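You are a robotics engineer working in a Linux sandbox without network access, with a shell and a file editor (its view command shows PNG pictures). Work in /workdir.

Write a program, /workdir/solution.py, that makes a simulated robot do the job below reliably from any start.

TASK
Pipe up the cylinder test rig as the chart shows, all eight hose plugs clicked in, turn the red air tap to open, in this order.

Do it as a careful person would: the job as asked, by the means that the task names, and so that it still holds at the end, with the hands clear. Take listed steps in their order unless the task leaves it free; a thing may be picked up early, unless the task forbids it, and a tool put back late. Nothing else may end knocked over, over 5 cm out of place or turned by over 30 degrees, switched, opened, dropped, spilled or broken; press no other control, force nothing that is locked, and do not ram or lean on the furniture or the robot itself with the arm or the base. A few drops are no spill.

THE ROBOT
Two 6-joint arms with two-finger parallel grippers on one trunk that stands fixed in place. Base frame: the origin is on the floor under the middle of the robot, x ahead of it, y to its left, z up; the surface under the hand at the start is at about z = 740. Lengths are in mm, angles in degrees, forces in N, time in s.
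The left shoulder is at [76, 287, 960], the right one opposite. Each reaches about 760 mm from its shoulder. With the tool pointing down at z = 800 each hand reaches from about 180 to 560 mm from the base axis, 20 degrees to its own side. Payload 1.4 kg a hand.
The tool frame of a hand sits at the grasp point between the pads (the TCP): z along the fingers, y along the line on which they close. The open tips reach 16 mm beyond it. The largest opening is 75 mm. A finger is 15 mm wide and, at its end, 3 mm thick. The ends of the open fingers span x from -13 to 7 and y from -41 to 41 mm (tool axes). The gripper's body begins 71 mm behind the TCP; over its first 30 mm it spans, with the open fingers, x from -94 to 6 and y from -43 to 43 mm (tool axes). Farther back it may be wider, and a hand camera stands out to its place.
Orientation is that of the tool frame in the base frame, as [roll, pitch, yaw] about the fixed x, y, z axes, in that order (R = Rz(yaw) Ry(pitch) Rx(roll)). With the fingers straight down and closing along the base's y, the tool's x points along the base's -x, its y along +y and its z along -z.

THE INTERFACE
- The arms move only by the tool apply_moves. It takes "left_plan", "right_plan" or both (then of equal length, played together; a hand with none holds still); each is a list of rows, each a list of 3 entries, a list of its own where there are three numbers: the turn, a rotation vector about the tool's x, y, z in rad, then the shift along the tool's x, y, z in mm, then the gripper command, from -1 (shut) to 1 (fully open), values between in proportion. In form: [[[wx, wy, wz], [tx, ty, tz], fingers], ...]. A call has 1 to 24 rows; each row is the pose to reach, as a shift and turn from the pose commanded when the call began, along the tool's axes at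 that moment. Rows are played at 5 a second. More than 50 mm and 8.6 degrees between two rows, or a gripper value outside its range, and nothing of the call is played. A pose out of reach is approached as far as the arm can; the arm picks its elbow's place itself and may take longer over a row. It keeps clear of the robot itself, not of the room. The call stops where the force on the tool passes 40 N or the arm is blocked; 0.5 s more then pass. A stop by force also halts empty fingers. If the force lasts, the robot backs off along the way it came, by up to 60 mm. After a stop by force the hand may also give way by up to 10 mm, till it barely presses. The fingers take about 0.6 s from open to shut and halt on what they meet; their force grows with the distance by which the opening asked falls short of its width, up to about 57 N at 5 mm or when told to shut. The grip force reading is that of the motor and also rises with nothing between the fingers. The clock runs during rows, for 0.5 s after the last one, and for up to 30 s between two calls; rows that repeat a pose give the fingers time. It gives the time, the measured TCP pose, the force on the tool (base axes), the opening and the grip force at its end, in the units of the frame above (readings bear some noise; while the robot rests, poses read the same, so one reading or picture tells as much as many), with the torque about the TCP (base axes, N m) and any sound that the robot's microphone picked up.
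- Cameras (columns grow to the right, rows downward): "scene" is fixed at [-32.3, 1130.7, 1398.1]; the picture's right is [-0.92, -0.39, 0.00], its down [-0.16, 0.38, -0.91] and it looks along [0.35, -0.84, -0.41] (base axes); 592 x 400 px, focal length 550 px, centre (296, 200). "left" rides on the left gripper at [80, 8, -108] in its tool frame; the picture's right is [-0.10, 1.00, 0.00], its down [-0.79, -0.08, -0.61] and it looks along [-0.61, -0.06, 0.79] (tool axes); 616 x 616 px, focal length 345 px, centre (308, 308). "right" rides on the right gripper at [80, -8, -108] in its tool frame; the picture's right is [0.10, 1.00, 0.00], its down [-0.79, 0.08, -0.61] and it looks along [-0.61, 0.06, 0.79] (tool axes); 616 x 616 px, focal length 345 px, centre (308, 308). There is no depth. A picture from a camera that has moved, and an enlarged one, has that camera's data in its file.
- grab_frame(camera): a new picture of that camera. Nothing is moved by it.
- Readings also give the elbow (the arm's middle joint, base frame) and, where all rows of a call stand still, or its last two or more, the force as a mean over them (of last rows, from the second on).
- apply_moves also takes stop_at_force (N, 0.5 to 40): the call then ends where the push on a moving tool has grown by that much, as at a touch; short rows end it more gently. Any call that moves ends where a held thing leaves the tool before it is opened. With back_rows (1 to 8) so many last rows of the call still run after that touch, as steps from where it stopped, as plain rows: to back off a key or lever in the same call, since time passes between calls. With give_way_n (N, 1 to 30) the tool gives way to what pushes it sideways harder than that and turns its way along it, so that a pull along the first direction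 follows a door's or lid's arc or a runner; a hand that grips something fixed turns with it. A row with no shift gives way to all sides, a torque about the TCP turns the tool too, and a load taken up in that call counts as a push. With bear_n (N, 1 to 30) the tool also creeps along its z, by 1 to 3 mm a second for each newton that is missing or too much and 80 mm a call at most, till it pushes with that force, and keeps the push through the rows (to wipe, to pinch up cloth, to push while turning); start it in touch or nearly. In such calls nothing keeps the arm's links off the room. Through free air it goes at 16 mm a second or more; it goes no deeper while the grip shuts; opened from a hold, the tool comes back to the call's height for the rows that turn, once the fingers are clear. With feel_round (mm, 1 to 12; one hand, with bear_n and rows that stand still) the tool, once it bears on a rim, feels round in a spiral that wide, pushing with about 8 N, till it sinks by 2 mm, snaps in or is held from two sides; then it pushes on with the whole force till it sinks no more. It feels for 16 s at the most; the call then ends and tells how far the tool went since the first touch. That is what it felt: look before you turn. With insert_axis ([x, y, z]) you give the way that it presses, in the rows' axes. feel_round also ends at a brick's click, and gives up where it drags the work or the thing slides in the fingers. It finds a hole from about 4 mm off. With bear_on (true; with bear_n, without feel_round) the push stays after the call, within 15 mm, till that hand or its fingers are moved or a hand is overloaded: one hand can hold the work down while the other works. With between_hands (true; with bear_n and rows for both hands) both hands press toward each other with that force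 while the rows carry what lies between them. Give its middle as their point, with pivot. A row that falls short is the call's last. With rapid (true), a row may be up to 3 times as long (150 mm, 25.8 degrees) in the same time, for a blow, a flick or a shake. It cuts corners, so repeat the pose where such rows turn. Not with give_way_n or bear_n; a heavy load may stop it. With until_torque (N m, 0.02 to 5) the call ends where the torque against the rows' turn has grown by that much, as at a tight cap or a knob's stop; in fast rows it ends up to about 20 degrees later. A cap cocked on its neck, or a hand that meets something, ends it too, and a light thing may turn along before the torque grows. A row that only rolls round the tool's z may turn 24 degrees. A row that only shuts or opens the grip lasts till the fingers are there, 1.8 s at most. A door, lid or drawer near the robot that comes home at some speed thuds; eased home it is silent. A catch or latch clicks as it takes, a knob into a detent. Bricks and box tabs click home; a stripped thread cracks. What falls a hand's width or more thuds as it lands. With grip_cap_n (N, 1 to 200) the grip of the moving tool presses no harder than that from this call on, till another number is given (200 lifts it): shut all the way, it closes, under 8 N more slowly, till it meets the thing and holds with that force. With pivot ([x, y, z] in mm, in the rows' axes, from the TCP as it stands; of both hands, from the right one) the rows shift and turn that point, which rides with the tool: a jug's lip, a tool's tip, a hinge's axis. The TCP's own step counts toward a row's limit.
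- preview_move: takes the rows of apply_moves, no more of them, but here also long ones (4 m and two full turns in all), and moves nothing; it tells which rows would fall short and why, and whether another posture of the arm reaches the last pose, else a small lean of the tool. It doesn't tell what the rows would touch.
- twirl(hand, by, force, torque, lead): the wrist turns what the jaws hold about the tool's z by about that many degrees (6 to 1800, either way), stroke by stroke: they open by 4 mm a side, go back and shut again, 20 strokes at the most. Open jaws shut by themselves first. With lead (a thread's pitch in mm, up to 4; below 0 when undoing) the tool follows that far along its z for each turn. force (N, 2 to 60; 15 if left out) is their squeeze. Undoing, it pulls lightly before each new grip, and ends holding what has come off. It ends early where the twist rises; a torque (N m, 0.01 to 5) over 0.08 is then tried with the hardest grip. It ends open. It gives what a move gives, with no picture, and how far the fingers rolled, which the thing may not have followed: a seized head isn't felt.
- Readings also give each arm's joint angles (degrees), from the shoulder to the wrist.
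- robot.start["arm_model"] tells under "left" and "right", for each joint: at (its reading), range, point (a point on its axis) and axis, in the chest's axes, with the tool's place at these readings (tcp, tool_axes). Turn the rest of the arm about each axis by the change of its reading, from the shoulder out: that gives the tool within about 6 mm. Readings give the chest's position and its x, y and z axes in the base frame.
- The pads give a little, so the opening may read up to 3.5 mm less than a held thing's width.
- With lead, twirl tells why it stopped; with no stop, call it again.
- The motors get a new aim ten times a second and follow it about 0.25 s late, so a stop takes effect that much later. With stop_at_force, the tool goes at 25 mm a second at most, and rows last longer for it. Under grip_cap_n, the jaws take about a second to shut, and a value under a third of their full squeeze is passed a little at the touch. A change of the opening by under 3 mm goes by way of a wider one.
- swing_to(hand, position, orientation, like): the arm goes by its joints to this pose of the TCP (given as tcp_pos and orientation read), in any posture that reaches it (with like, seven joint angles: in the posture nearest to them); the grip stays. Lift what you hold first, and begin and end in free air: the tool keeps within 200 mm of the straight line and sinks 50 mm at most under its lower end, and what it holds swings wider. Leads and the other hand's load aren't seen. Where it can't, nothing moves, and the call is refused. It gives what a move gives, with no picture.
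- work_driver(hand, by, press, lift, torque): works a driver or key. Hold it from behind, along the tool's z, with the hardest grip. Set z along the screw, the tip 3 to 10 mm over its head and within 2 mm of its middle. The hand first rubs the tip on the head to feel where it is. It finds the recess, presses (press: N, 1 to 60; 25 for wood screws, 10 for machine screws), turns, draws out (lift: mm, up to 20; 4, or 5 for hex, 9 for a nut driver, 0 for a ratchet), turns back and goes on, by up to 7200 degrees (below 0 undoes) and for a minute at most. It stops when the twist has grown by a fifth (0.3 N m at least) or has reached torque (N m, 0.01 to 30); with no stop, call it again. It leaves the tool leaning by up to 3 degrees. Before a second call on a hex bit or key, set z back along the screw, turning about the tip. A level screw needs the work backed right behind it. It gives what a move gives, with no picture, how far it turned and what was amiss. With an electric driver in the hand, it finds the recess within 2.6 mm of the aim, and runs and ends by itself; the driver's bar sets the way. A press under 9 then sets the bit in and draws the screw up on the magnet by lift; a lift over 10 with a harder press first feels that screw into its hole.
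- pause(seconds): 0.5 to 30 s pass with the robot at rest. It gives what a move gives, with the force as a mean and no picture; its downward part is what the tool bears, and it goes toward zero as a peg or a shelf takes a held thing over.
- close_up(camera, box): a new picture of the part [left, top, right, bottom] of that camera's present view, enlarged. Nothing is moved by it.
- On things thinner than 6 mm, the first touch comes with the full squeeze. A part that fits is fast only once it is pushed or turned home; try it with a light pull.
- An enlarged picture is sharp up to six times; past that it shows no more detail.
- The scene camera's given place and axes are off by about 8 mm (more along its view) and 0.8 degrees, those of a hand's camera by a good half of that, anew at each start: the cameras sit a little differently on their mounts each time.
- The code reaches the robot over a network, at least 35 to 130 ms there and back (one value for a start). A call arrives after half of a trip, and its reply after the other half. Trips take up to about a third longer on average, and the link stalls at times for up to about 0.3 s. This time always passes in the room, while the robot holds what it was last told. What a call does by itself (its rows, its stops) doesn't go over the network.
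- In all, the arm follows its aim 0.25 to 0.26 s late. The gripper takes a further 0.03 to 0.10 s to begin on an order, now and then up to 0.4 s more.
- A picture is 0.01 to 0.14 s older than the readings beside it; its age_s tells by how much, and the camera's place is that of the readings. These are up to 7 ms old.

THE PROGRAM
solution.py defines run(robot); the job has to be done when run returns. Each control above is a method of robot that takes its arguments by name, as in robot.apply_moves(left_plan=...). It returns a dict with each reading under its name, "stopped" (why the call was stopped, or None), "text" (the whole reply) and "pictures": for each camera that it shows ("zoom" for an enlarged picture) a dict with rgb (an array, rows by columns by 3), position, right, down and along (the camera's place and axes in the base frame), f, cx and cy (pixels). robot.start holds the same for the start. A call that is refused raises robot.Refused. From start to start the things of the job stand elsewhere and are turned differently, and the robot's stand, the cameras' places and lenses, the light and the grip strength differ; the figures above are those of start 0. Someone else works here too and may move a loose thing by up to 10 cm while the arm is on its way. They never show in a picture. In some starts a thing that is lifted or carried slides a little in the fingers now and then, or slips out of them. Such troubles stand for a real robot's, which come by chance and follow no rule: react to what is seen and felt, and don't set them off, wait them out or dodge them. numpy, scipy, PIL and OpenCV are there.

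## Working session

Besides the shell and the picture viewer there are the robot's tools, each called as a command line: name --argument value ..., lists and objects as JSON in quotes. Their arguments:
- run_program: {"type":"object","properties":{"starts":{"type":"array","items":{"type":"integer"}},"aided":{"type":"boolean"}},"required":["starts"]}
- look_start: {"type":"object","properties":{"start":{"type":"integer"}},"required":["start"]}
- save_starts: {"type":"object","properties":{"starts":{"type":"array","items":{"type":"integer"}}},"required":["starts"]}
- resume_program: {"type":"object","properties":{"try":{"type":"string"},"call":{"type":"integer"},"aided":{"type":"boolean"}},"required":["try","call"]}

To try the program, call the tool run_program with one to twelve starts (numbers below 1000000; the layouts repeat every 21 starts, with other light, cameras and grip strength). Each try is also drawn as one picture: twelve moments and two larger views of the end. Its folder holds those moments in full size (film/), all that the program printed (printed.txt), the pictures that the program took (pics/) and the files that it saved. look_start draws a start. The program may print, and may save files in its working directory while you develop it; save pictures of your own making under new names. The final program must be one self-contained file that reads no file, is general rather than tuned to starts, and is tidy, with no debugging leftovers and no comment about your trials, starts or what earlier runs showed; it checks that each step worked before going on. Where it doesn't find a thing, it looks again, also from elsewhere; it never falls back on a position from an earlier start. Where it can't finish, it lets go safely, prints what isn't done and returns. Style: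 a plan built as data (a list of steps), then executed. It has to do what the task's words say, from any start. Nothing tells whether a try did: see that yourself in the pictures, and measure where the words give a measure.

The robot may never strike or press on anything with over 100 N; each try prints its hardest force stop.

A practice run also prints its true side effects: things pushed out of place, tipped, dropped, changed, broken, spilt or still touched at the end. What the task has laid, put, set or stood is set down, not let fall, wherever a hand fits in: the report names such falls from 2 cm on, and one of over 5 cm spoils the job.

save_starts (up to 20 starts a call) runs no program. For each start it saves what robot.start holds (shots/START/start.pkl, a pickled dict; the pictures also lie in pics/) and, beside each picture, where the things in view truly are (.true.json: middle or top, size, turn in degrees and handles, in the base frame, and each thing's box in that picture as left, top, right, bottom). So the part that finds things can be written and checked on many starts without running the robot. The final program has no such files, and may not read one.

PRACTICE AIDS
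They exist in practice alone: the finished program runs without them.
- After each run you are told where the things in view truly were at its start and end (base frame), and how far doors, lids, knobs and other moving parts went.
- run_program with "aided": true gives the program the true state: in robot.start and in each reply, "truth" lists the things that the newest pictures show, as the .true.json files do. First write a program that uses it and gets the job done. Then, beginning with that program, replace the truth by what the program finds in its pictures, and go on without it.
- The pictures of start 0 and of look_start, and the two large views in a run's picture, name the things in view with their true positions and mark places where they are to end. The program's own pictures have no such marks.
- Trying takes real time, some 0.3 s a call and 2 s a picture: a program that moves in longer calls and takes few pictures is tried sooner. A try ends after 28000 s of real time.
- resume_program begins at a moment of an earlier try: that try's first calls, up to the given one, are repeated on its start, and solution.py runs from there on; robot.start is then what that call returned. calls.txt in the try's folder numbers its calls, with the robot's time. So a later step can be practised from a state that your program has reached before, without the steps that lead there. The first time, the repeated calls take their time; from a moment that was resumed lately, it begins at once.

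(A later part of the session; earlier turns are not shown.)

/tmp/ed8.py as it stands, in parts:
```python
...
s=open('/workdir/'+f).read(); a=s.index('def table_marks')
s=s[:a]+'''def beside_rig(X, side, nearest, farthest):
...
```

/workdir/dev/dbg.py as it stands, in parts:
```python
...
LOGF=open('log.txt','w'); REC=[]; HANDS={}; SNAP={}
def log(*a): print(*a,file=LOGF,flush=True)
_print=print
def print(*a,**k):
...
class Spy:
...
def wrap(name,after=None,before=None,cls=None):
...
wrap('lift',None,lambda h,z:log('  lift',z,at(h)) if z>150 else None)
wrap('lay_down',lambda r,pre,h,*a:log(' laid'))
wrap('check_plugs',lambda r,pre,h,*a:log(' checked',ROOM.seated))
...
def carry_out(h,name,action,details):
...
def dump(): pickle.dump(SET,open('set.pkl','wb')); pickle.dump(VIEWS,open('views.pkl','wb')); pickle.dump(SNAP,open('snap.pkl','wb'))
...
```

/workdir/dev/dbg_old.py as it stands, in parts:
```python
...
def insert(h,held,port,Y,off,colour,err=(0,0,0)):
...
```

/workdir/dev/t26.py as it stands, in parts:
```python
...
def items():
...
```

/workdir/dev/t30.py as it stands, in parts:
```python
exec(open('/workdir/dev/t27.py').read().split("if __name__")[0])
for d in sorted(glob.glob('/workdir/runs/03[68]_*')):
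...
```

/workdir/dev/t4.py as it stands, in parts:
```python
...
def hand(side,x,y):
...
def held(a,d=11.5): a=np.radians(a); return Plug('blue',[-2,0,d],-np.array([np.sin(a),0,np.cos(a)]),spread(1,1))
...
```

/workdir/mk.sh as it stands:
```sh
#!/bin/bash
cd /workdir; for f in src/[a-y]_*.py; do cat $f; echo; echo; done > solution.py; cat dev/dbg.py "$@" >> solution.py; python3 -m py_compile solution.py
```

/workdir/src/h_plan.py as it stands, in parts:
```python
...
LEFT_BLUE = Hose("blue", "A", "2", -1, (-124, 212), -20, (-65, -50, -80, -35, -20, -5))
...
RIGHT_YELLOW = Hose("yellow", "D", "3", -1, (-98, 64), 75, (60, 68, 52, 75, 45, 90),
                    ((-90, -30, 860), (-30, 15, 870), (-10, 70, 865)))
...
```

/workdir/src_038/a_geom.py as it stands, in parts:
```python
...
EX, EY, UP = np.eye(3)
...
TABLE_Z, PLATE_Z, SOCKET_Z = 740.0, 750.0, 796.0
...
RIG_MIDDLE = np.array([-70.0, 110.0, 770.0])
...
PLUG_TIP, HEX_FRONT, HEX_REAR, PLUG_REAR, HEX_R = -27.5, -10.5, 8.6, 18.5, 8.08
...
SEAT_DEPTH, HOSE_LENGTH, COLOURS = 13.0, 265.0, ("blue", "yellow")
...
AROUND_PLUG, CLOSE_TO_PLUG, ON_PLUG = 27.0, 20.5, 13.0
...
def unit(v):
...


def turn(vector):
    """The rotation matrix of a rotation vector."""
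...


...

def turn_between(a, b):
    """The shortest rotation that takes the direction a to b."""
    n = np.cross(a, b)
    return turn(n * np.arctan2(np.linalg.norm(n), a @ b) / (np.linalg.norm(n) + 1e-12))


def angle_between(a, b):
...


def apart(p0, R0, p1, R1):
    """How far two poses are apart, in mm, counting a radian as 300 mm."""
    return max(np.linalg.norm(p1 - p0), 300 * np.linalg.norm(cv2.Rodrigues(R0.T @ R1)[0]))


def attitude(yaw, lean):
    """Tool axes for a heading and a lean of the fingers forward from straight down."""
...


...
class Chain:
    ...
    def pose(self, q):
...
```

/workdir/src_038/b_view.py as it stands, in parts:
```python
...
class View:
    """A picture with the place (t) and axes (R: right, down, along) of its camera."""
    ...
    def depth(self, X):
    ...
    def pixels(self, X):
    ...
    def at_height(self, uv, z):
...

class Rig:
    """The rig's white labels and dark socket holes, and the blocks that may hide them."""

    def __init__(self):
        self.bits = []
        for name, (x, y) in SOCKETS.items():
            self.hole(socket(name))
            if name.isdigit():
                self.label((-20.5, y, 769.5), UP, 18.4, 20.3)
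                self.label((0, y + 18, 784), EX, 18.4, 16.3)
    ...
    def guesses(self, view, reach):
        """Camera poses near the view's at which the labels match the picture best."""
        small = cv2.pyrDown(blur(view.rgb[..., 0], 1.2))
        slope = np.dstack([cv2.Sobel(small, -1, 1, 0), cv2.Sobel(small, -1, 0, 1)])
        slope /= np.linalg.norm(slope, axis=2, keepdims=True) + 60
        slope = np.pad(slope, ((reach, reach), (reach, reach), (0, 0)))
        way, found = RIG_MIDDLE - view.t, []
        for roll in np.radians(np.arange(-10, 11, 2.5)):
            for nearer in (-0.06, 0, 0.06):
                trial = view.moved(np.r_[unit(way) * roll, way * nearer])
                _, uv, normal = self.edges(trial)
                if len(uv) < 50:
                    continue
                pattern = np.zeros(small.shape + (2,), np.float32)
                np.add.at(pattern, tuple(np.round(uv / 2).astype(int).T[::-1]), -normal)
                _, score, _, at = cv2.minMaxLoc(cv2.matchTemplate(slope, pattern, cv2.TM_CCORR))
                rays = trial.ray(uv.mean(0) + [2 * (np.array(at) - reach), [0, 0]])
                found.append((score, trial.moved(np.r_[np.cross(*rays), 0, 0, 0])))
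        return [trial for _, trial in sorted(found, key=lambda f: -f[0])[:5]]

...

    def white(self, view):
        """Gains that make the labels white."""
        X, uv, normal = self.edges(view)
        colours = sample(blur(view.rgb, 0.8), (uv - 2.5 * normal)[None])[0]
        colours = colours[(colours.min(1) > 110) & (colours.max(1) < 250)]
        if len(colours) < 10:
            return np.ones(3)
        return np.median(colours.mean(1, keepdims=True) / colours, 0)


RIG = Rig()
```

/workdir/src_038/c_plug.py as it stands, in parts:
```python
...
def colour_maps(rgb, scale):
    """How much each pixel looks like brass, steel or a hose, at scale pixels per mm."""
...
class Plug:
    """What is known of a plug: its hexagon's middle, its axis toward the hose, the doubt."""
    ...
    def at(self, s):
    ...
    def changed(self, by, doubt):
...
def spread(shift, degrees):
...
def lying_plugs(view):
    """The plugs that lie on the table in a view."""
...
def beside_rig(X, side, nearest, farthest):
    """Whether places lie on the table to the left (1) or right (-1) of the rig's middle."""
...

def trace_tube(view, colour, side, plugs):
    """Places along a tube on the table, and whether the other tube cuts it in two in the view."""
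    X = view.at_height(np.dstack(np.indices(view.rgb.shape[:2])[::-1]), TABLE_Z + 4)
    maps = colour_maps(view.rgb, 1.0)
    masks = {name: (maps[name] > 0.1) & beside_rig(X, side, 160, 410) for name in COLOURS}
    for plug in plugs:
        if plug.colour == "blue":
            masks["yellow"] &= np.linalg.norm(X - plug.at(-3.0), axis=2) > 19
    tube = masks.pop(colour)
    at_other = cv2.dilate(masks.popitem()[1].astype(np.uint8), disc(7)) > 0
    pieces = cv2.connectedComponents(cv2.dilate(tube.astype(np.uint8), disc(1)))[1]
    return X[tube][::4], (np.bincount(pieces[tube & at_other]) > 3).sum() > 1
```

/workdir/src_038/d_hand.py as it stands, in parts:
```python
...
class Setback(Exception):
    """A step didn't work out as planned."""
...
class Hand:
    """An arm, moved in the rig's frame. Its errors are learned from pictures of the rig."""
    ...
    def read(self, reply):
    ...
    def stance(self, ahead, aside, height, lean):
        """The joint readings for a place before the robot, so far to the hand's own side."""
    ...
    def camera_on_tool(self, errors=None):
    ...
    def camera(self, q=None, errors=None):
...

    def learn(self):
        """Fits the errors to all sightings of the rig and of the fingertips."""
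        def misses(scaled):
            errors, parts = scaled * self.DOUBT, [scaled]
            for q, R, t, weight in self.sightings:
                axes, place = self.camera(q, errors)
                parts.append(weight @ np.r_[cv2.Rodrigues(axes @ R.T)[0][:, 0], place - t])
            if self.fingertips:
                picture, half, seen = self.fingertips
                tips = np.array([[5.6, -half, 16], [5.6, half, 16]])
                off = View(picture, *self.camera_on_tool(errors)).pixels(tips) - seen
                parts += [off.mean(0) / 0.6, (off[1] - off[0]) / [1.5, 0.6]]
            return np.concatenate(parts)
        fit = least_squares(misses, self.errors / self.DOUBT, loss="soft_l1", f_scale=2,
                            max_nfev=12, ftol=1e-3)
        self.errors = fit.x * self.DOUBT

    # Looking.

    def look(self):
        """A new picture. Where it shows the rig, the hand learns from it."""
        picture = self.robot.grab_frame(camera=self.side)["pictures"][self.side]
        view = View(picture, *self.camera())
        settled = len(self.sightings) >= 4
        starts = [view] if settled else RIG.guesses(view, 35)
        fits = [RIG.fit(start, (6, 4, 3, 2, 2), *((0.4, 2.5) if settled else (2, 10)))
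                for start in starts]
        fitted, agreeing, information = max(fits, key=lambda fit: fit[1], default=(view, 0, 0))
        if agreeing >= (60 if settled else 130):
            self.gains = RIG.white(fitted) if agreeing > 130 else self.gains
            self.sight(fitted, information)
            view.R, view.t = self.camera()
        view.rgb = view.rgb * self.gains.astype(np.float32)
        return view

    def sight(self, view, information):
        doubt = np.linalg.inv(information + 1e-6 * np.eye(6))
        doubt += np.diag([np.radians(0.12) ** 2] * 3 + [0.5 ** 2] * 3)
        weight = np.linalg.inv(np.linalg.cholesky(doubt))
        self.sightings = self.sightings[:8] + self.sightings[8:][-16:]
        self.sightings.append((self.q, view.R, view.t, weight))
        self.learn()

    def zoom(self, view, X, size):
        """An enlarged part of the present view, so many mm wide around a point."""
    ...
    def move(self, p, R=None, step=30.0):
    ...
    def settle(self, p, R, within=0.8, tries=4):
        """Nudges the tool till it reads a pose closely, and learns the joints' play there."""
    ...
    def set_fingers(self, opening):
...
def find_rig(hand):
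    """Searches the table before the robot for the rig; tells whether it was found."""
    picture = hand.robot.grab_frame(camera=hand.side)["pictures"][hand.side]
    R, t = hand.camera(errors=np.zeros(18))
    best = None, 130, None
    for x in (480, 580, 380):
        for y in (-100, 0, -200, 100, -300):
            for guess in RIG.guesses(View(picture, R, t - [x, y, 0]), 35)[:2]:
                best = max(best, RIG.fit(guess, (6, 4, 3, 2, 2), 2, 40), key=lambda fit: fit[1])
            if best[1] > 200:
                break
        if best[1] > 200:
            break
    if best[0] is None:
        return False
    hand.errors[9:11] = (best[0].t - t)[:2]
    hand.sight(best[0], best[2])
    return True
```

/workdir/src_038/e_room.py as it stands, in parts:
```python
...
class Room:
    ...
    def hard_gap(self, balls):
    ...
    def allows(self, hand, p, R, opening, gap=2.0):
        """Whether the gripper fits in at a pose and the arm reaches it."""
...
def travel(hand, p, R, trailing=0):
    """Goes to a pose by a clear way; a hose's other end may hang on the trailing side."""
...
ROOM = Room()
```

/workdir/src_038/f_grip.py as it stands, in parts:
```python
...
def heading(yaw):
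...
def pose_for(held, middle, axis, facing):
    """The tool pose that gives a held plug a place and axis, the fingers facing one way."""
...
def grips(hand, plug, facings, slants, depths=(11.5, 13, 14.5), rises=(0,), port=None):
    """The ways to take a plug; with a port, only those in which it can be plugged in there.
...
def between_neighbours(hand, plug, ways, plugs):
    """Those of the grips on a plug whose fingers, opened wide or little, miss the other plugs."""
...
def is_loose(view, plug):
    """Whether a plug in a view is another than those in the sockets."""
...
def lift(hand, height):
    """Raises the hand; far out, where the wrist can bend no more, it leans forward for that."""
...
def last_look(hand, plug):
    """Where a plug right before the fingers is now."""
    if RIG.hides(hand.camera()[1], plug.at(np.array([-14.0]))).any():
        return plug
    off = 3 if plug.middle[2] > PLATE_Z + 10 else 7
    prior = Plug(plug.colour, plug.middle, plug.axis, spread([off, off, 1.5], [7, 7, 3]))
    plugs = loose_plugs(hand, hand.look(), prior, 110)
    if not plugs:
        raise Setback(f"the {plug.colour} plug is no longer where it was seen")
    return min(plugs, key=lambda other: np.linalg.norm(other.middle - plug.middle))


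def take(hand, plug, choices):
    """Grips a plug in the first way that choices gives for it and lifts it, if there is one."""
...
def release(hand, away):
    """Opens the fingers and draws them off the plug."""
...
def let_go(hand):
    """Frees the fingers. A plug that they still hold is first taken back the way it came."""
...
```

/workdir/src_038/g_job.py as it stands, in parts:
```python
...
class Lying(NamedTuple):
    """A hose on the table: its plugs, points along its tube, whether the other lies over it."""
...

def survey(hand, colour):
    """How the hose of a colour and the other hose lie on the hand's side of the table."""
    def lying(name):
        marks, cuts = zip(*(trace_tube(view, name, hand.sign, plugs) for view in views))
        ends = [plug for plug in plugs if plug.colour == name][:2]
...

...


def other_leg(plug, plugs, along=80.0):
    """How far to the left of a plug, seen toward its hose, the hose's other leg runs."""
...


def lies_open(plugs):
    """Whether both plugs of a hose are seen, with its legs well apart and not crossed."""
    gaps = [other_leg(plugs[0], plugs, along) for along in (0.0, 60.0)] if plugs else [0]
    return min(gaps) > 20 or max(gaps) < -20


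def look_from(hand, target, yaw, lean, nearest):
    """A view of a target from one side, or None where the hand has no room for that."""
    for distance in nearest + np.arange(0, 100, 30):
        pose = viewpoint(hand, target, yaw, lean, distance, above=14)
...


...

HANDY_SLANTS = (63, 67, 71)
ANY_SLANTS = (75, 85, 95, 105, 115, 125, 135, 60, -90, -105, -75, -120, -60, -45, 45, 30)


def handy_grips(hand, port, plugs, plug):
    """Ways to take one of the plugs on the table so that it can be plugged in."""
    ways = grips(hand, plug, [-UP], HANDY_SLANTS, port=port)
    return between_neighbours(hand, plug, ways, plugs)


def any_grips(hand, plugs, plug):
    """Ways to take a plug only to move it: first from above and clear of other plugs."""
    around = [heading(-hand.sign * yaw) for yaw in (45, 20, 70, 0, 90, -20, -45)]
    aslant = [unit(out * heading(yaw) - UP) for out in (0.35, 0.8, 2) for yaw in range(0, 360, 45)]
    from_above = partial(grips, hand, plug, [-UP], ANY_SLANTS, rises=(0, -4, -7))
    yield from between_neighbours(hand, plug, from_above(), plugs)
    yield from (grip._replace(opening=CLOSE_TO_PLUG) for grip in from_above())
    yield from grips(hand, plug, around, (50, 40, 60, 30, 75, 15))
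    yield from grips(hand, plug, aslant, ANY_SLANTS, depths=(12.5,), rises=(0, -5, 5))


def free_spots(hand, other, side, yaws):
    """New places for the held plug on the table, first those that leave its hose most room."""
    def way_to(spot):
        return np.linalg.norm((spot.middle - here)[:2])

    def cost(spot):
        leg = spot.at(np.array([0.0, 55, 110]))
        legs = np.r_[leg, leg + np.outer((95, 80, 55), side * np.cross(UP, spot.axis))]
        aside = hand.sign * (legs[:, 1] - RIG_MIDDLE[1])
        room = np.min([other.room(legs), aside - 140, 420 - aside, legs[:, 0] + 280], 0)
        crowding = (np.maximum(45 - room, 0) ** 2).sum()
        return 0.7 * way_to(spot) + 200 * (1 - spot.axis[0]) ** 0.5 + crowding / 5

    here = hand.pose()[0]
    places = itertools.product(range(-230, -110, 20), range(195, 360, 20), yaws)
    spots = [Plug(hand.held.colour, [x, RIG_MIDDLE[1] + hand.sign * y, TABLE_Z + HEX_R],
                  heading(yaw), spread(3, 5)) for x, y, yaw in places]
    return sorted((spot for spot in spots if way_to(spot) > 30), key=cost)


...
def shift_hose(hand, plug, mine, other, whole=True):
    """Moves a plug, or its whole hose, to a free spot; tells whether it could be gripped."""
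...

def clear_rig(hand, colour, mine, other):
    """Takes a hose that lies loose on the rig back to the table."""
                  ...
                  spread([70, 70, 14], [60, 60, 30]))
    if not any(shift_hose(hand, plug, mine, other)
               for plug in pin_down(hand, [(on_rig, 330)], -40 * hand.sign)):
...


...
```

View /workdir/view/a.png

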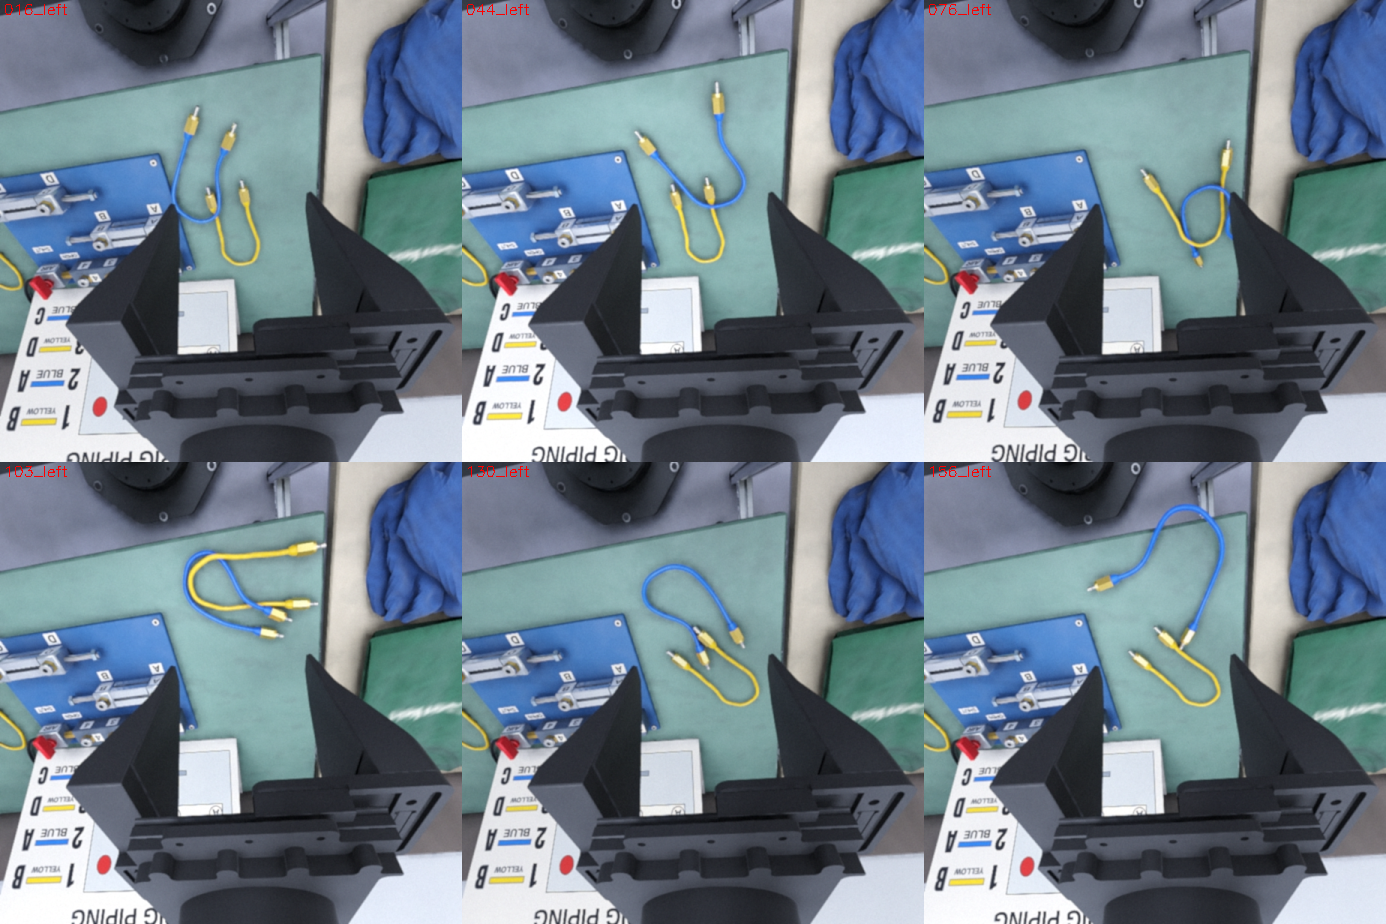

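```bash
cd /workdir && cat dev/ed.py && python3 - <<'E'
import re,glob,numpy as np
# shapes of hoses in the last survey before each first plug
for d in sorted(glob.glob('runs/03[0168]_*')):
    last=None; out=[]
    for l in open(d+'/log.txt'):
        if l.startswith(' survey'): last=l
        if re.match(r'  press [ABCD] ',l) and last:
            m=re.findall(r"'\[ *([-\d.]+) +([-\d.]+) +[-\d.]+ *\] az(-?\d+)",last); last=None
            if len(m)==2:
                (x0,y0,a0),(x1,y1,a1)=[map(float,k) for k in m]; a=np.radians([a0,a1]); ax=np.c_[np.cos(a),np.sin(a)]; mean=ax.sum(0); mean/=np.linalg.norm(mean)
                dv=np.array([x1-x0,y1-y0]); ang=np.degrees(np.arccos(np.clip(ax[0]@ax[1],-1,1)))
                if ang>8: out.append('%d°/%d/%d'%(ang,abs(mean[0]*dv[1]-mean[1]*dv[0]),abs(mean@dv)))
    if out: print(d[5:],*out)
E
```

```text
def sub(f,a,b,n=1):
    f='/workdir/'+f; s=open(f).read(); assert s.count(a)>=1,(f,a); open(f,'w').write(s.replace(a,b) if n==0 else s.replace(a,b,n))
030_start17 18°/93/1 31°/114/3
030_start18 8°/77/7 17°/89/0
030_start3 18°/92/1
030_start8 20°/94/3
031_start14 10°/81/0
031_start15 10°/40/5 22°/99/1
031_start16 8°/72/8 10°/78/0
031_start19 33°/116/15
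036_start33 12°/30/6
036_start38 18°/94/4 21°/95/8 20°/92/6
038_start49 175°/115/88
038_start53 41°/136/35 17°/23/3
```

```bash
cd /workdir && cat > /tmp/e.py <<'E'
import sys,re; sys.path.insert(0,'/workdir/dev'); from ed import sub
def between(f,a,b,new):
    f='/workdir/'+f; s=open(f).read(); i=s.index(a); j=s.index(b,i) if b else len(s); open(f,'w').write(s[:i]+new+s[j:])
# tidy
between('src/a_geom.py','def turn_between','def apart','')
sub('dev/dbg.py',"def log(*a)","def angle_between(a, b): return np.degrees(np.arccos(np.clip(unit(a) @ unit(b), -1, 1)))\ndef log(*a)")
# calibration
between('src/d_hand.py','    def learn(self):','    # Looking.','''    def misfit(self, sighting, errors=None):
        q, R, t, weight = sighting
        axes, place = self.camera(q, errors)
        return weight @ np.r_[cv2.Rodrigues(axes @ R.T)[0][:, 0], place - t]

    def learn(self):
        """Fits the errors to the sightings of the rig and the fingertips, leaving out strays."""
        def misses(scaled):
            errors = scaled * self.DOUBT
            parts = [scaled] + [self.misfit(sighting, errors) for sighting in self.sightings]
            if self.fingertips:
                picture, half, seen = self.fingertips
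                tips = np.array([[5.6, -half, 16], [5.6, half, 16]])
                off = View(picture, *self.camera_on_tool(errors)).pixels(tips) - seen
                parts += [off.mean(0) / 0.6, (off[1] - off[0]) / [1.5, 0.6]]
            return np.concatenate(parts)
        fit = least_squares(misses, self.errors / self.DOUBT, loss="soft_l1", f_scale=2,
                            max_nfev=12, ftol=1e-3)
        self.errors = fit.x * self.DOUBT
        misfits = [np.linalg.norm(self.misfit(sighting)) for sighting in self.sightings]
        if len(misfits) > 3 and max(misfits) > 12:
            del self.sightings[np.argmax(misfits)]
            self.learn()

''')
between('src/d_hand.py','    def look(self):','    def sight(self','''    def look(self):
        """A new picture, taken at rest. Where it shows the rig, the hand learns from it."""
        for _ in range(6):
            before = self.q
            self.read(self.robot.pause(seconds=0.5))
            if np.abs(self.q - before).max() < 0.3:
                break
        picture = self.robot.grab_frame(camera=self.side)["pictures"][self.side]
        view = View(picture, *self.camera())
        fitted, agreeing, information = RIG.fit(view, NEAR_REACHES, 0.4, 2.5)
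        known = self.fingertips and agreeing >= 60
        if not known:
            fitted, agreeing, information = RIG.search(view, 5, 10)
        if known or agreeing > 130:
            self.gains = RIG.white(fitted) if agreeing > 130 else self.gains
            self.sight(fitted, information)
            view.R, view.t = self.camera()
        view.rgb = view.rgb * self.gains.astype(np.float32)
        return view

''')
between('src/d_hand.py','    best = None, 130, None','    hand.errors[9:11]','''    best = None, 130, None
    for x, y in itertools.product((480, 580, 380), (-100, 0, -200, 100, -300)):
        best = max(best, RIG.search(View(picture, R, t - [x, y, 0]), 2, 40), key=lambda fit: fit[1])
        if best[1] > 200:
            break
    if best[0] is None:
        return False
''')
sub('src/b_view.py','''    def white(self, view):''','''    def search(self, view, count, shift_doubt):
        """The best fit from so many guesses, for a view whose camera is only roughly known."""
        fits = [self.fit(guess, reaches, 2.5, shift_doubt)
                for guess in self.guesses(view, 35)[:count]
                for reaches in (NEAR_REACHES, (14, 10, 7, 5) + NEAR_REACHES[1:])]
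        return max(fits, key=lambda fit: fit[1], default=(view, 0, None))

    def white(self, view):''')
sub('src/b_view.py','key=lambda f: -f[0])[:5]]','key=lambda f: -f[0])]')
sub('src/b_view.py','''class Rig:
''','''# How many pixels away each round of a fit looks for an edge.
NEAR_REACHES = (6, 4, 3, 2, 2)


class Rig:
''')
# last look
sub('src/f_grip.py','''    off = 3 if plug.middle[2] > PLATE_Z + 10 else 7
''','''    off, least = (3, 0.48) if plug.middle[2] > PLATE_Z + 10 else (7, 0.6)
''')
sub('src/f_grip.py','hand.look(), prior, 110)','hand.look(), prior, 110, least)')
# who lies on top
between('src/c_plug.py','def trace_tube',None,'''def trace_tubes(view, side, plugs):
    """Places along the tube of each colour on one side of the table."""
    X = view.at_height(np.dstack(np.indices(view.rgb.shape[:2])[::-1]), TABLE_Z + 4)
    maps = colour_maps(view.rgb, 1.0)
    masks = {name: (maps[name] > 0.1) & beside_rig(X, side, 160, 410) for name in COLOURS}
    for plug in plugs:
        if plug.colour == "blue":
            masks["yellow"] &= np.linalg.norm(X - plug.at(-3.0), axis=2) > 19
    return {name: X[mask][::4] for name, mask in masks.items()}


def lower_tubes(view, meeting):
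    """The colours of the tubes that the other one cuts in two at the places where they meet."""
    scale = view.f / view.depth(meeting.mean(0))
    maps, around = colour_maps(view.rgb, scale), np.zeros(view.rgb.shape[:2], np.uint8)
    for u, v in view.pixels(meeting):
        cv2.circle(around, (int(u), int(v)), int(11 * scale), 1, -1)
    count, crossings = cv2.connectedComponents(around)
    lower = set()
    for colour, tube in (("blue", maps["blue"] > 0.1), ("yellow", maps["warm"] > 0.5)):
        for crossing in range(1, count):
            pieces = cv2.connectedComponents((tube & (crossings == crossing)).astype(np.uint8))[1]
            if (np.bincount(pieces.ravel())[1:] > 12 * scale ** 2).sum() > 1:
                lower.add(colour)
    return lower
''')
between('src/g_job.py','def survey','def other_leg','''def covered_colours(hand, view, plugs):
    """The colours of the hoses that lie under the other one in a view."""
    blue, yellow = trace_tubes(view, hand.sign, plugs).values()
    one, other = np.nonzero(cdist(blue, yellow) < 4.5)
    if not len(one):
        return set()
    meeting = (blue[one] + yellow[other]) / 2
    return lower_tubes(hand.zoom(view, meeting.mean(0), 60 + 2 * np.ptp(meeting, 0).max()), meeting)


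def survey(hand, colour):
    """How the hose of a colour and the other hose lie on the hand's side of the table."""
    def lying(name):
        return Lying([plug for plug in plugs if plug.colour == name][:2],
                     np.vstack([marks[name] for marks in traces]), name in covered)

    views, plugs, covered = [], [], set()
    for aside, lean in itertools.product((270, 200, 320), (-5, 22)):
        aside += hand.sign * (RIG_MIDDLE[1] - hand.errors[10])
        travel(hand, *hand.pose(hand.stance(300, aside, 1000, lean)))
        hand.set_fingers(75)
        views.append(hand.look())
        found, plugs = plugs + lying_plugs(views[-1]), []
        for plug in sorted(found, key=lambda plug: -plug.score):
            if (plug.score > 0.52 and beside_rig(plug.middle, hand.sign, 0, 430)
                    and is_loose(views[-1], plug) and ROOM.hard_gap(np.r_[plug.middle, 0][None]) > 3
                    and all(np.linalg.norm(plug.middle - other.middle) > 13 for other in plugs)):
                plugs.append(plug)
        covered |= covered_colours(hand, views[-1], plugs)
        if lean > 0 and sum(plug.colour == colour for plug in plugs) > 1:
            break
    traces = [trace_tubes(view, hand.sign, plugs) for view in views]
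    return tuple(map(lying, sorted(COLOURS, key=lambda name: name != colour)))


''')
between('src/g_job.py','def lies_open','def look_from','''def lies_open(plugs):
    """Whether both plugs of a hose are seen, with its legs side by side and not crossed."""
    if len(plugs) < 2 or plugs[0].axis @ plugs[1].axis < 0.6:
        return False
    gaps = [other_leg(plugs[0], plugs, along) for along in (0.0, 60.0)]
    return min(gaps) > 20 or max(gaps) < -20


''')
between('src/g_job.py','HANDY_SLANTS =','def clear_rig','''HANDY_SLANTS = (63, 67, 71)
EASY_SLANTS = (75, 85, 95, 105, 115, 125, 135, 60)
ANY_SLANTS = EASY_SLANTS + (-90, -105, -75, -120, -60, -45, 45, 30)


def handy_grips(hand, port, plugs, plug):
    """Ways to take one of the plugs on the table so that it can be plugged in."""
    ways = grips(hand, plug, [-UP], HANDY_SLANTS, port=port)
    return between_neighbours(hand, plug, ways, plugs)


def easy_grips(hand, plugs, plug):
    """Ways to take a plug from above so that it can be laid down with its tip to the robot."""
    ways = grips(hand, plug, [-UP], EASY_SLANTS, rises=(0, -4, -7))
    return between_neighbours(hand, plug, ways, plugs)


def any_grips(hand, plugs, plug):
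    """Ways to take a plug only to move it: first from above and clear of other plugs."""
    around = [heading(-hand.sign * yaw) for yaw in (45, 20, 70, 0, 90, -20, -45)]
    aslant = [unit(out * heading(yaw) - UP) for out in (0.35, 0.8, 2) for yaw in range(0, 360, 45)]
    from_above = partial(grips, hand, plug, [-UP], ANY_SLANTS, rises=(0, -4, -7))
    yield from between_neighbours(hand, plug, from_above(), plugs)
    yield from (grip._replace(opening=CLOSE_TO_PLUG) for grip in from_above())
    yield from grips(hand, plug, around, (50, 40, 60, 30, 75, 15))
    yield from grips(hand, plug, aslant, ANY_SLANTS, depths=(12.5,), rises=(0, -5, 5))


def crowding(hand, places, other):
    """How badly a hose over these places would lie: on the other hose, or off the open table."""
    x, aside = places[:, 0], hand.sign * (places[:, 1] - RIG_MIDDLE[1])
    edges = np.min([aside - 145, 420 - aside, x + 280, np.maximum(55 - x, aside - 225)], 0)
    near = np.maximum(30 - other.room(places), 0)
    return 15 * near.max() + 2 * (near ** 2).mean() + 3 * (np.maximum(35 - edges, 0) ** 2).mean()


def free_spots(hand, other, side, awkward):
    """New places for the held plug on the table, the best first; awkward ones cost extra."""
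    def handy(spot):
        return all(any(grips(hand, spot.changed(np.r_[x, 0, 0, 0, 0, 0], spot.doubt), [-UP],
                             HANDY_SLANTS[:1])) for x in (-12, 12))

    here, offers = hand.pose()[0], []
    along = np.arange(-20, 130, 15.0)
    gaps = np.outer((0, 0.5, 1), np.interp(along, (0, 125), (100, 50)))
    for x, y, yaw in itertools.product(range(-230, -20, 20), range(195, 400, 20),
                                       (0, -15, 15, -30, 30, -60, 60, -90, 90, -120, 120)):
        spot = Plug(hand.held.colour, [x, RIG_MIDDLE[1] + hand.sign * y, TABLE_Z + HEX_R],
                    heading(yaw), spread(3, 5))
        covers = spot.at(along) + side * gaps[..., None] * np.cross(UP, spot.axis)
        way = np.linalg.norm((spot.middle - here)[:2])
        cost = 0.5 * way + 2.5 * abs(yaw) + crowding(hand, covers.reshape(-1, 3), other)
        offers += [(cost, spot, handy)] * (way > 30 and abs(yaw) < 20)
        offers += [(cost + awkward, spot, bool)] * (way > 30)
    return (spot for _, spot, suits in sorted(offers, key=lambda offer: offer[0]) if suits(spot))


def lay_down(hand, other, side, awkward=2000):
    """Lays the held hose down on a free spot.

    Its free end is on the left (1) or right (-1) side. That lands first, and the held end is
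    drawn away from it, so that the legs don't cross.
    """
    higher = np.clip(hand.pose()[0][2] - TABLE_Z - 110, 0, 100)
    for spot in free_spots(hand, other, side, awkward):
        across = side * np.cross(UP, spot.axis)
        for slope, raised in ((0, 0), (0.18, 1), (0.35, 4)):
            axis = unit(spot.axis + slope * UP)
            down, R = pose_for(hand.held, spot.middle + raised * UP, axis, -UP)
            way = [down + 20 * spot.axis + 30 * across + 90 * UP, down + 25 * across + 30 * UP]
            top = way[0] + higher * UP, R @ turn(-np.radians(0.25 * higher) * EY)
            if (ROOM.allows(hand, down, R, AROUND_PLUG, gap=-3)
                    and all(ROOM.allows(hand, place, R, AROUND_PLUG) for place in way)
                    and ROOM.allows(hand, *top, AROUND_PLUG)):
                travel(hand, *top, side)
                for place, step in zip(way + [down + 8 * UP, down], (20, 15, 10, 4)):
                    hand.move(place, R, step)
                return release(hand, -R[:, 2])
    raise Setback("there is no free spot for the hose")


def shift_by_plug(hand, plug, ways, mine, other, whole=True, awkward=2000):
    """Moves a plug, or its whole hose, to a free spot; tells whether it could be gripped."""
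    if not take(hand, plug, partial(ways, hand, mine.plugs + other.plugs)):
        return False
    lift(hand, 160 if whole else 60)
    side = np.sign(np.cross(plug.axis, mine.marks - plug.middle)[:, 2].sum())
    lay_down(hand, other, side, awkward)
    return True


def tube_grips(hand, mine, other):
    """Ways to take a hose by its tube, near the middle."""
    out = cdist(mine.marks, [plug.middle for plug in mine.plugs] or [RIG_MIDDLE]).min(1)
    for place in mine.marks[np.argsort(-out)][:len(out) // 4:6]:
        bit = mine.marks[np.linalg.norm(mine.marks - place, axis=1) < 12, :2]
        widths, axes = np.linalg.eigh(np.cov(bit.T, ddof=0))
        if len(bit) > 15 and widths[1] > 4 * widths[0] and other.room([place])[0] > 18:
            tube = Plug(None, [*bit.mean(0), TABLE_Z + HEX_R], np.r_[axes[:, 1], 0], None)
            yield from grips(hand, tube, [-UP], (90, -90, 75, -75, 105, -105), depths=(11.5,))


def shift_by_tube(hand, mine, other):
    """Lifts a hose by its tube and lays it out on the table; tells whether it was gripped."""
    def cost(y):
        covers = itertools.product(range(-225, -60, 15), (y - 28, y, y + 28), [TABLE_Z + 4])
        return crowding(hand, np.array(list(covers), float), other)

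    grip = next(tube_grips(hand, mine, other), None)
    if not grip:
        return False
    hand.set_fingers(AROUND_PLUG)
    travel(hand, grip.p + grip.way_in, grip.R)
    hand.move(grip.p, grip.R, step=10)
    hand.settle(grip.p - 3 * UP, grip.R, tries=2)
    hand.set_fingers(0)
    if hand.opening < 1.5:
        hand.missed.append((grip.p, grip.R))
        raise Setback("the fingers don't get round the tube")
    lift(hand, 200)
    y = min(RIG_MIDDLE[1] + hand.sign * np.array([280, 260, 300, 240, 320, 220, 340, 360]), key=cost)
    travel(hand, np.array([-190, y, TABLE_Z + 190]), attitude(-80 * hand.sign, 10))
    for x, height in ((-165, 110), (-70, 22)):
        hand.move(np.array([x, y, TABLE_Z + height]), step=15)
    release(hand, UP)
    return True


def sort_out(hand, hoses, wanted, count):
    """Shifts the first of two hoses, or else the other; an odd count tries its other plug first.

    The better plug is the wanted one or that with more room, but of crossed legs that whose
    hose points higher. The hose that isn't wanted yet only has to get out of the way.
    """
    def merit(plug):
        room = other.room([plug.middle])[0]
        return (plug is wanted and room > 15, room) if lies_open(mine.plugs) else plug.axis[2]

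    def by_plug(ways):
        light = lies_open(mine.plugs) and not mine.covered and count < 2
        return any(shift_by_plug(hand, plug, ways, mine, other, not (light and plug is wanted),
                                 2000 if wanted in mine.plugs else 100)
                   for plug in sorted(mine.plugs, key=merit, reverse=count % 2 == 0))

    for mine, other in (hoses, hoses[::-1]):
        if by_plug(easy_grips) or shift_by_tube(hand, mine, other) or by_plug(any_grips):
            return
    raise Setback("the hose lies out of reach")


''')
sub('src/g_job.py','shift_hose(hand, plug, mine, other)','shift_by_plug(hand, plug, any_grips, mine, other)')
E
cp -r src src_039 && python3 /tmp/e.py && ./mk.sh dev/none.py && awk 'length>100{print FILENAME": "FNR}' src/*.py
```

```text
src/g_job.py: 218
```

```bash
cd /workdir && cat > /tmp/e.py <<'E'
import sys,re; sys.path.insert(0,'/workdir/dev'); from ed import sub
sub('src/g_job.py','''        views.append(hand.look())
        found, plugs = plugs + lying_plugs(views[-1]), []
''','''        views.append(hand.look())
        found = plugs + [plug for plug in lying_plugs(views[-1]) if is_loose(views[-1], plug)]
        plugs = []
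''')
sub('src/g_job.py','and is_loose(views[-1], plug) and ROOM.hard_gap','and ROOM.hard_gap')
sub('src/g_job.py','''    y = min(RIG_MIDDLE[1] + hand.sign * np.array([280, 260, 300, 240, 320, 220, 340, 360]), key=cost)
''','''    lanes = RIG_MIDDLE[1] + hand.sign * np.array([280, 260, 300, 240, 320, 220, 340, 360])
    y = min(lanes, key=cost)
''')
sub('dev/dbg.py',"wrap('lay_down',","wrap('lower_tubes',lambda r,pre,v,m:log('   lower',f'#{list(HANDS.values())[0].robot.n}',r,m.mean(0),len(m)))\nwrap('lay_down',")
E
python3 /tmp/e.py; cat > dev/x2.py <<'E'
def run(robot):
    robot=Spy(robot); H={s:Hand(robot,s) for s in('left','right')}
    try:
        for me,him,hose in(('left','right',LEFT_BLUE),('right','left',RIGHT_YELLOW)):
            h=H[me]; carry_out(H[him],'park',park,()); carry_out(h,'find the rig',get_bearings,())
            mine,other=survey(h,hose.colour)
            if mine.covered:
                carry_out(h,'fetch',fetch_hose,(hose,)); let_go(h)
    except Exception: log(traceback.format_exc()); raise
    finally: dump(); log('END',robot.n,robot.t)
E
./mk.sh dev/x2.py
```

```text
(no output)
```

run_program --starts '[49,53,43,38]' --aided true

```text
start 49: the program crashed; ended at 64 s after 42 calls; force stops 0; side effects: tr plug b is still touched; picture: runs/040_start49/film.png
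truly, at the start (base frame, mm): yellow air hose middle [461.0, 260.0, 745.0]; yellow hose plug middle [370.0, 290.0, 748.0], turned 89.0 degrees; yellow hose plug middle [369.0, 234.0, 748.0], turned 89.0 degrees; blue air hose middle [346.0, 225.0, 744.0]; blue hose plug middle [251.0, 226.0, 748.0], turned 106.0 degrees; blue hose plug middle [265.0, 174.0, 748.0], turned 106.0 degrees; yellow air hose middle [389.0, -242.0, 744.0]; yellow hose plug middle [298.0, -215.0, 748.0], turned 90.0 degrees; yellow hose plug middle [298.0, -269.0, 748.0], turned 90.0 degrees; blue air hose middle [423.0, -395.0, 744.0]; blue hose plug middle [329.0, -384.0, 748.0], turned 100.0 degrees; blue hose plug middle [338.0, -437.0, 748.0], turned 100.0 degrees; red air tap middle [466.0, -155.0, 796.0], turned to 0.0 degrees (shut 0.0, open -90.0); piping chart middle [640.0, -42.0, 873.0], turned -91.0 degrees; valve bonnet middle [281.0, -522.0, 767.0], turned 90.0 degrees; valve bonnet middle [344.0, -519.0, 767.0], turned 85.0 degrees
truly, at the end (base frame, mm): yellow air hose middle [474.0, 247.0, 880.0]; yellow hose plug middle [442.0, 283.0, 761.0], turned 23.0 degrees; yellow hose plug middle [366.0, 237.0, 934.0], turned 89.0 degrees; blue air hose middle [346.0, 225.0, 744.0]; blue hose plug middle [251.0, 226.0, 748.0], turned 106.0 degrees; blue hose plug middle [265.0, 174.0, 748.0], turned 106.0 degrees; yellow air hose middle [389.0, -242.0, 744.0]; yellow hose plug middle [298.0, -215.0, 748.0], turned 90.0 degrees; yellow hose plug middle [298.0, -269.0, 748.0], turned 90.0 degrees; blue air hose middle [423.0, -395.0, 744.0]; blue hose plug middle [329.0, -384.0, 748.0], turned 100.0 degrees; blue hose plug middle [338.0, -437.0, 748.0], turned 100.0 degrees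; red air tap middle [466.0, -155.0, 796.0], turned to 0.0 degrees (shut 0.0, open -90.0); valve bonnet middle [281.0, -522.0, 767.0], turned 90.0 degrees; valve bonnet middle [344.0, -519.0, 767.0], turned 85.0 degrees; valve bonnet middle [404.0, -522.0, 767.0], turned 92.0 degrees
truly, parts that move: red air tap turns from 0 (shut) to -90 (open) degrees: 0 at the start, 0 to 0 on the way, 0 at the end
Traceback (most recent call last):
  File "solution.py", line 1874, in run
    carry_out(h,'fetch',fetch_hose,(hose,)); let_go(h)
    ~~~~~~~~~^^^^^^^^^^^^^^^^^^^^^^^^^^^^^^
  File "solution.py", line 1842, in carry_out
    log('STEP',name,h.side,f'#{h.robot.n} t{h.robot.t:.0f}'); snapshot(h.robot); r=_co(h,name,action,details)
                                                                                   ~~~^^^^^^^^^^^^^^^^^^^^^^^
  File "solution.py", line 1717, in carry_out
    action(hand, attempt, *details)
    ~~~~~~^^^^^^^^^^^^^^^^^^^^^^^^^
  File "solution.py", line 1540, in fetch_hose
    sort_out(hand, hoses, plug, (attempt + shifts) // 2)
    ~~~~~~~~^^^^^^^^^^^^^^^^^^^^^^^^^^^^^^^^^^^^^^^^^^^^
  File "solution.py", line 1462, in sort_out
    if by_plug(easy_grips) or shift_by_tube(hand, mine, other) or by_plug(any_grips):
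       ~~~~~~~^^^^^^^^^^^^
  File "solution.py", line 1457, in by_plug
    return any(shift_by_plug(hand, plug, ways, mine, other, not (light and plug is wanted),
  File "solution.py", line 1457, in <genexpr>
    return any(shift_by_plug(hand, plug, ways, mine, other, not (light and plug is wanted),
               ~~~~~~~~~~~~~^^^^^^^^^^^^^^^^^^^^^^^^^^^^^^^^^^^^^^^^^^^^^^^^^^^^^^^^^^^^^^^
  File "solution.py", line 1403, in shift_by_plug
    lay_down(hand, other, side, awkward)
    ~~~~~~~~^^^^^^^^^^^^^^^^^^^^^^^^^^^^
  File "solution.py", line 1784, in g
    r=f(*a,**k)
  File "solution.py", line 1380, in lay_down
    for spot in free_spots(hand, other, side, awkward):
                ~~~~~~~~~~^^^^^^^^^^^^^^^^^^^^^^^^^^^^
  File "solution.py", line 1369, in free_spots
    offers += [(cost + awkward, spot, bool)] * (way > 30)
              ~~~~~~~~~~~~~~~~~~~~~~~~~~~~~~~^~~~~~~~~~~~
TypeError: can't multiply sequence by non-int of type 'numpy.bool'

start 53: the program ran to its end; ended at 82 s after 45 calls; force stops 0; side effects: none; picture: runs/040_start53/film.png
truly, at the start (base frame, mm): yellow air hose middle [503.0, 202.0, 744.0]; yellow hose plug middle [410.0, 223.0, 748.0], turned 94.0 degrees; yellow hose plug middle [413.0, 170.0, 748.0], turned 93.0 degrees; blue air hose middle [391.0, 152.0, 750.0]; blue hose plug middle [324.0, 213.0, 748.0], turned 58.0 degrees; blue hose plug middle [295.0, 168.0, 748.0], turned 58.0 degrees; yellow air hose middle [501.0, -278.0, 744.0]; yellow hose plug middle [410.0, -247.0, 748.0], turned 88.0 degrees; yellow hose plug middle [408.0, -301.0, 748.0], turned 87.0 degrees; blue air hose middle [518.0, -409.0, 744.0]; blue hose plug middle [426.0, -387.0, 748.0], turned 93.0 degrees; blue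 hose plug middle [428.0, -441.0, 748.0], turned 93.0 degrees; red air tap middle [516.0, -155.0, 796.0], turned to 0.0 degrees (shut 0.0, open -90.0); blue t-shirt middle [268.0, 553.0, 766.0], its own corners (two of the hem, then the upper outer ends) [[379.0, 500.0, 742.0], [257.0, 477.0, 742.0], [361.0, 623.0, 751.0], [355.0, 425.0, 741.0]], the middle of its top edge [167.0, 519.0, 743.0], 17% lying open; valve bonnet middle [331.0, -522.0, 767.0], turned 90.0 degrees; folded green t-shirt middle [577.0, 541.0, 769.0], turned -89.0 degrees
truly, at the end (base frame, mm): yellow air hose middle [503.0, 202.0, 744.0]; yellow hose plug middle [410.0, 223.0, 748.0], turned 94.0 degrees; yellow hose plug middle [413.0, 170.0, 748.0], turned 93.0 degrees; blue air hose middle [391.0, 152.0, 750.0]; blue hose plug middle [324.0, 213.0, 748.0], turned 58.0 degrees; blue hose plug middle [295.0, 168.0, 748.0], turned 58.0 degrees; yellow air hose middle [501.0, -278.0, 744.0]; yellow hose plug middle [410.0, -247.0, 748.0], turned 88.0 degrees; yellow hose plug middle [408.0, -301.0, 748.0], turned 87.0 degrees; blue air hose middle [518.0, -409.0, 744.0]; blue hose plug middle [426.0, -387.0, 748.0], turned 93.0 degrees; blue hose plug middle [428.0, -441.0, 748.0], turned 93.0 degrees; red air tap middle [516.0, -155.0, 796.0], turned to 0.0 degrees (shut 0.0, open -90.0); blue t-shirt middle [268.0, 553.0, 766.0], its own corners (two of the hem, then the upper outer ends) [[379.0, 500.0, 742.0], [257.0, 477.0, 742.0], [361.0, 623.0, 751.0], [355.0, 425.0, 741.0]], the middle of its top edge [167.0, 519.0, 743.0], 17% lying open; valve bonnet middle [331.0, -522.0, 767.0], turned 90.0 degrees; valve bonnet middle [394.0, -519.0, 767.0], turned 85.0 degrees
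truly, parts that move: red air tap turns from 0 (shut) to -90 (open) degrees: 0 at the start, 0 to 0 on the way, 0 at the end

start 43: the program ran to its end; ended at 82 s after 46 calls; force stops 0; side effects: none; picture: runs/040_start43/film.png
truly, at the start (base frame, mm): yellow air hose middle [467.0, 311.0, 747.0]; yellow hose plug middle [405.0, 384.0, 748.0], turned 56.0 degrees; yellow hose plug middle [379.0, 342.0, 749.0], turned 54.0 degrees; blue air hose middle [398.0, 296.0, 744.0]; blue hose plug middle [309.0, 332.0, 748.0], turned 83.0 degrees; blue hose plug middle [304.0, 279.0, 748.0], turned 84.0 degrees; yellow air hose middle [389.0, -146.0, 744.0]; yellow hose plug middle [294.0, -136.0, 748.0], turned 100.0 degrees; yellow hose plug middle [303.0, -189.0, 748.0], turned 100.0 degrees; blue air hose middle [426.0, -258.0, 744.0]; blue hose plug middle [331.0, -256.0, 748.0], turned 105.0 degrees; blue hose plug middle [345.0, -308.0, 748.0], turned 105.0 degrees; red air tap middle [516.0, -55.0, 796.0], turned to 0.0 degrees (shut 0.0, open -90.0); valve bonnet middle [331.0, -422.0, 767.0], turned 90.0 degrees; valve bonnet middle [394.0, -419.0, 767.0], turned 85.0 degrees; piping chart middle [679.0, 62.0, 873.0], turned -89.0 degrees
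truly, at the end (base frame, mm): yellow air hose middle [467.0, 311.0, 747.0]; yellow hose plug middle [405.0, 384.0, 748.0], turned 56.0 degrees; yellow hose plug middle [379.0, 342.0, 749.0], turned 54.0 degrees; blue air hose middle [398.0, 296.0, 744.0]; blue hose plug middle [309.0, 332.0, 748.0], turned 83.0 degrees; blue hose plug middle [304.0, 279.0, 748.0], turned 84.0 degrees; yellow air hose middle [389.0, -146.0, 744.0]; yellow hose plug middle [294.0, -136.0, 748.0], turned 100.0 degrees; yellow hose plug middle [303.0, -189.0, 748.0], turned 100.0 degrees; blue air hose middle [426.0, -258.0, 744.0]; blue hose plug middle [331.0, -256.0, 748.0], turned 105.0 degrees; blue hose plug middle [345.0, -308.0, 748.0], turned 105.0 degrees; red air tap middle [516.0, -55.0, 796.0], turned to 0.0 degrees (shut 0.0, open -90.0); valve bonnet middle [331.0, -422.0, 767.0], turned 90.0 degrees; valve bonnet middle [394.0, -419.0, 767.0], turned 85.0 degrees; valve bonnet middle [454.0, -422.0, 767.0], turned 92.0 degrees
truly, parts that move: red air tap turns from 0 (shut) to -90 (open) degrees: 0 at the start, 0 to 0 on the way, 0 at the end

start 38: the program ran to its end; ended at 103 s after 52 calls; force stops 0; side effects: none; picture: runs/040_start38/film.png
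truly, at the start (base frame, mm): yellow air hose middle [505.0, 412.0, 744.0]; yellow hose plug middle [418.0, 450.0, 748.0], turned 84.0 degrees; yellow hose plug middle [410.0, 396.0, 748.0], turned 83.0 degrees; blue air hose middle [582.0, 397.0, 747.0]; blue hose plug middle [490.0, 414.0, 749.0], turned 95.0 degrees; blue hose plug middle [493.0, 369.0, 748.0], turned 91.0 degrees; yellow air hose middle [410.0, -107.0, 750.0]; yellow hose plug middle [355.0, -40.0, 749.0], turned -152.0 degrees; yellow hose plug middle [337.0, -55.0, 748.0], turned -114.0 degrees; blue air hose middle [422.0, -140.0, 747.0]; blue hose plug middle [338.0, -200.0, 748.0], turned 143.0 degrees; blue hose plug middle [433.0, -245.0, 748.0], turned 169.0 degrees; red air tap middle [566.0, -5.0, 796.0], turned to 0.0 degrees (shut 0.0, open -90.0); valve bonnet middle [381.0, -372.0, 767.0], turned 90.0 degrees; valve bonnet middle [444.0, -370.0, 767.0], turned 85.0 degrees; valve bonnet middle [504.0, -372.0, 767.0], turned 91.0 degrees
truly, at the end (base frame, mm): yellow air hose middle [505.0, 412.0, 744.0]; yellow hose plug middle [418.0, 450.0, 748.0], turned 84.0 degrees; yellow hose plug middle [410.0, 396.0, 748.0], turned 83.0 degrees; blue air hose middle [582.0, 397.0, 747.0]; blue hose plug middle [490.0, 414.0, 749.0], turned 95.0 degrees; blue hose plug middle [493.0, 369.0, 748.0], turned 91.0 degrees; yellow air hose middle [410.0, -107.0, 750.0]; yellow hose plug middle [355.0, -40.0, 749.0], turned -152.0 degrees; yellow hose plug middle [337.0, -55.0, 748.0], turned -114.0 degrees; blue air hose middle [422.0, -140.0, 747.0]; blue hose plug middle [338.0, -200.0, 748.0], turned 143.0 degrees; blue hose plug middle [433.0, -245.0, 748.0], turned 169.0 degrees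; red air tap middle [566.0, -5.0, 796.0], turned to 0.0 degrees (shut 0.0, open -90.0); valve bonnet middle [381.0, -372.0, 767.0], turned 90.0 degrees; valve bonnet middle [444.0, -370.0, 767.0], turned 85.0 degrees; valve body middle [380.0, -437.0, 764.0], turned -83.0 degrees
truly, parts that move: red air tap turns from 0 (shut) to -90 (open) degrees: 0 at the start, 0 to 0 on the way, 0 at the end
```

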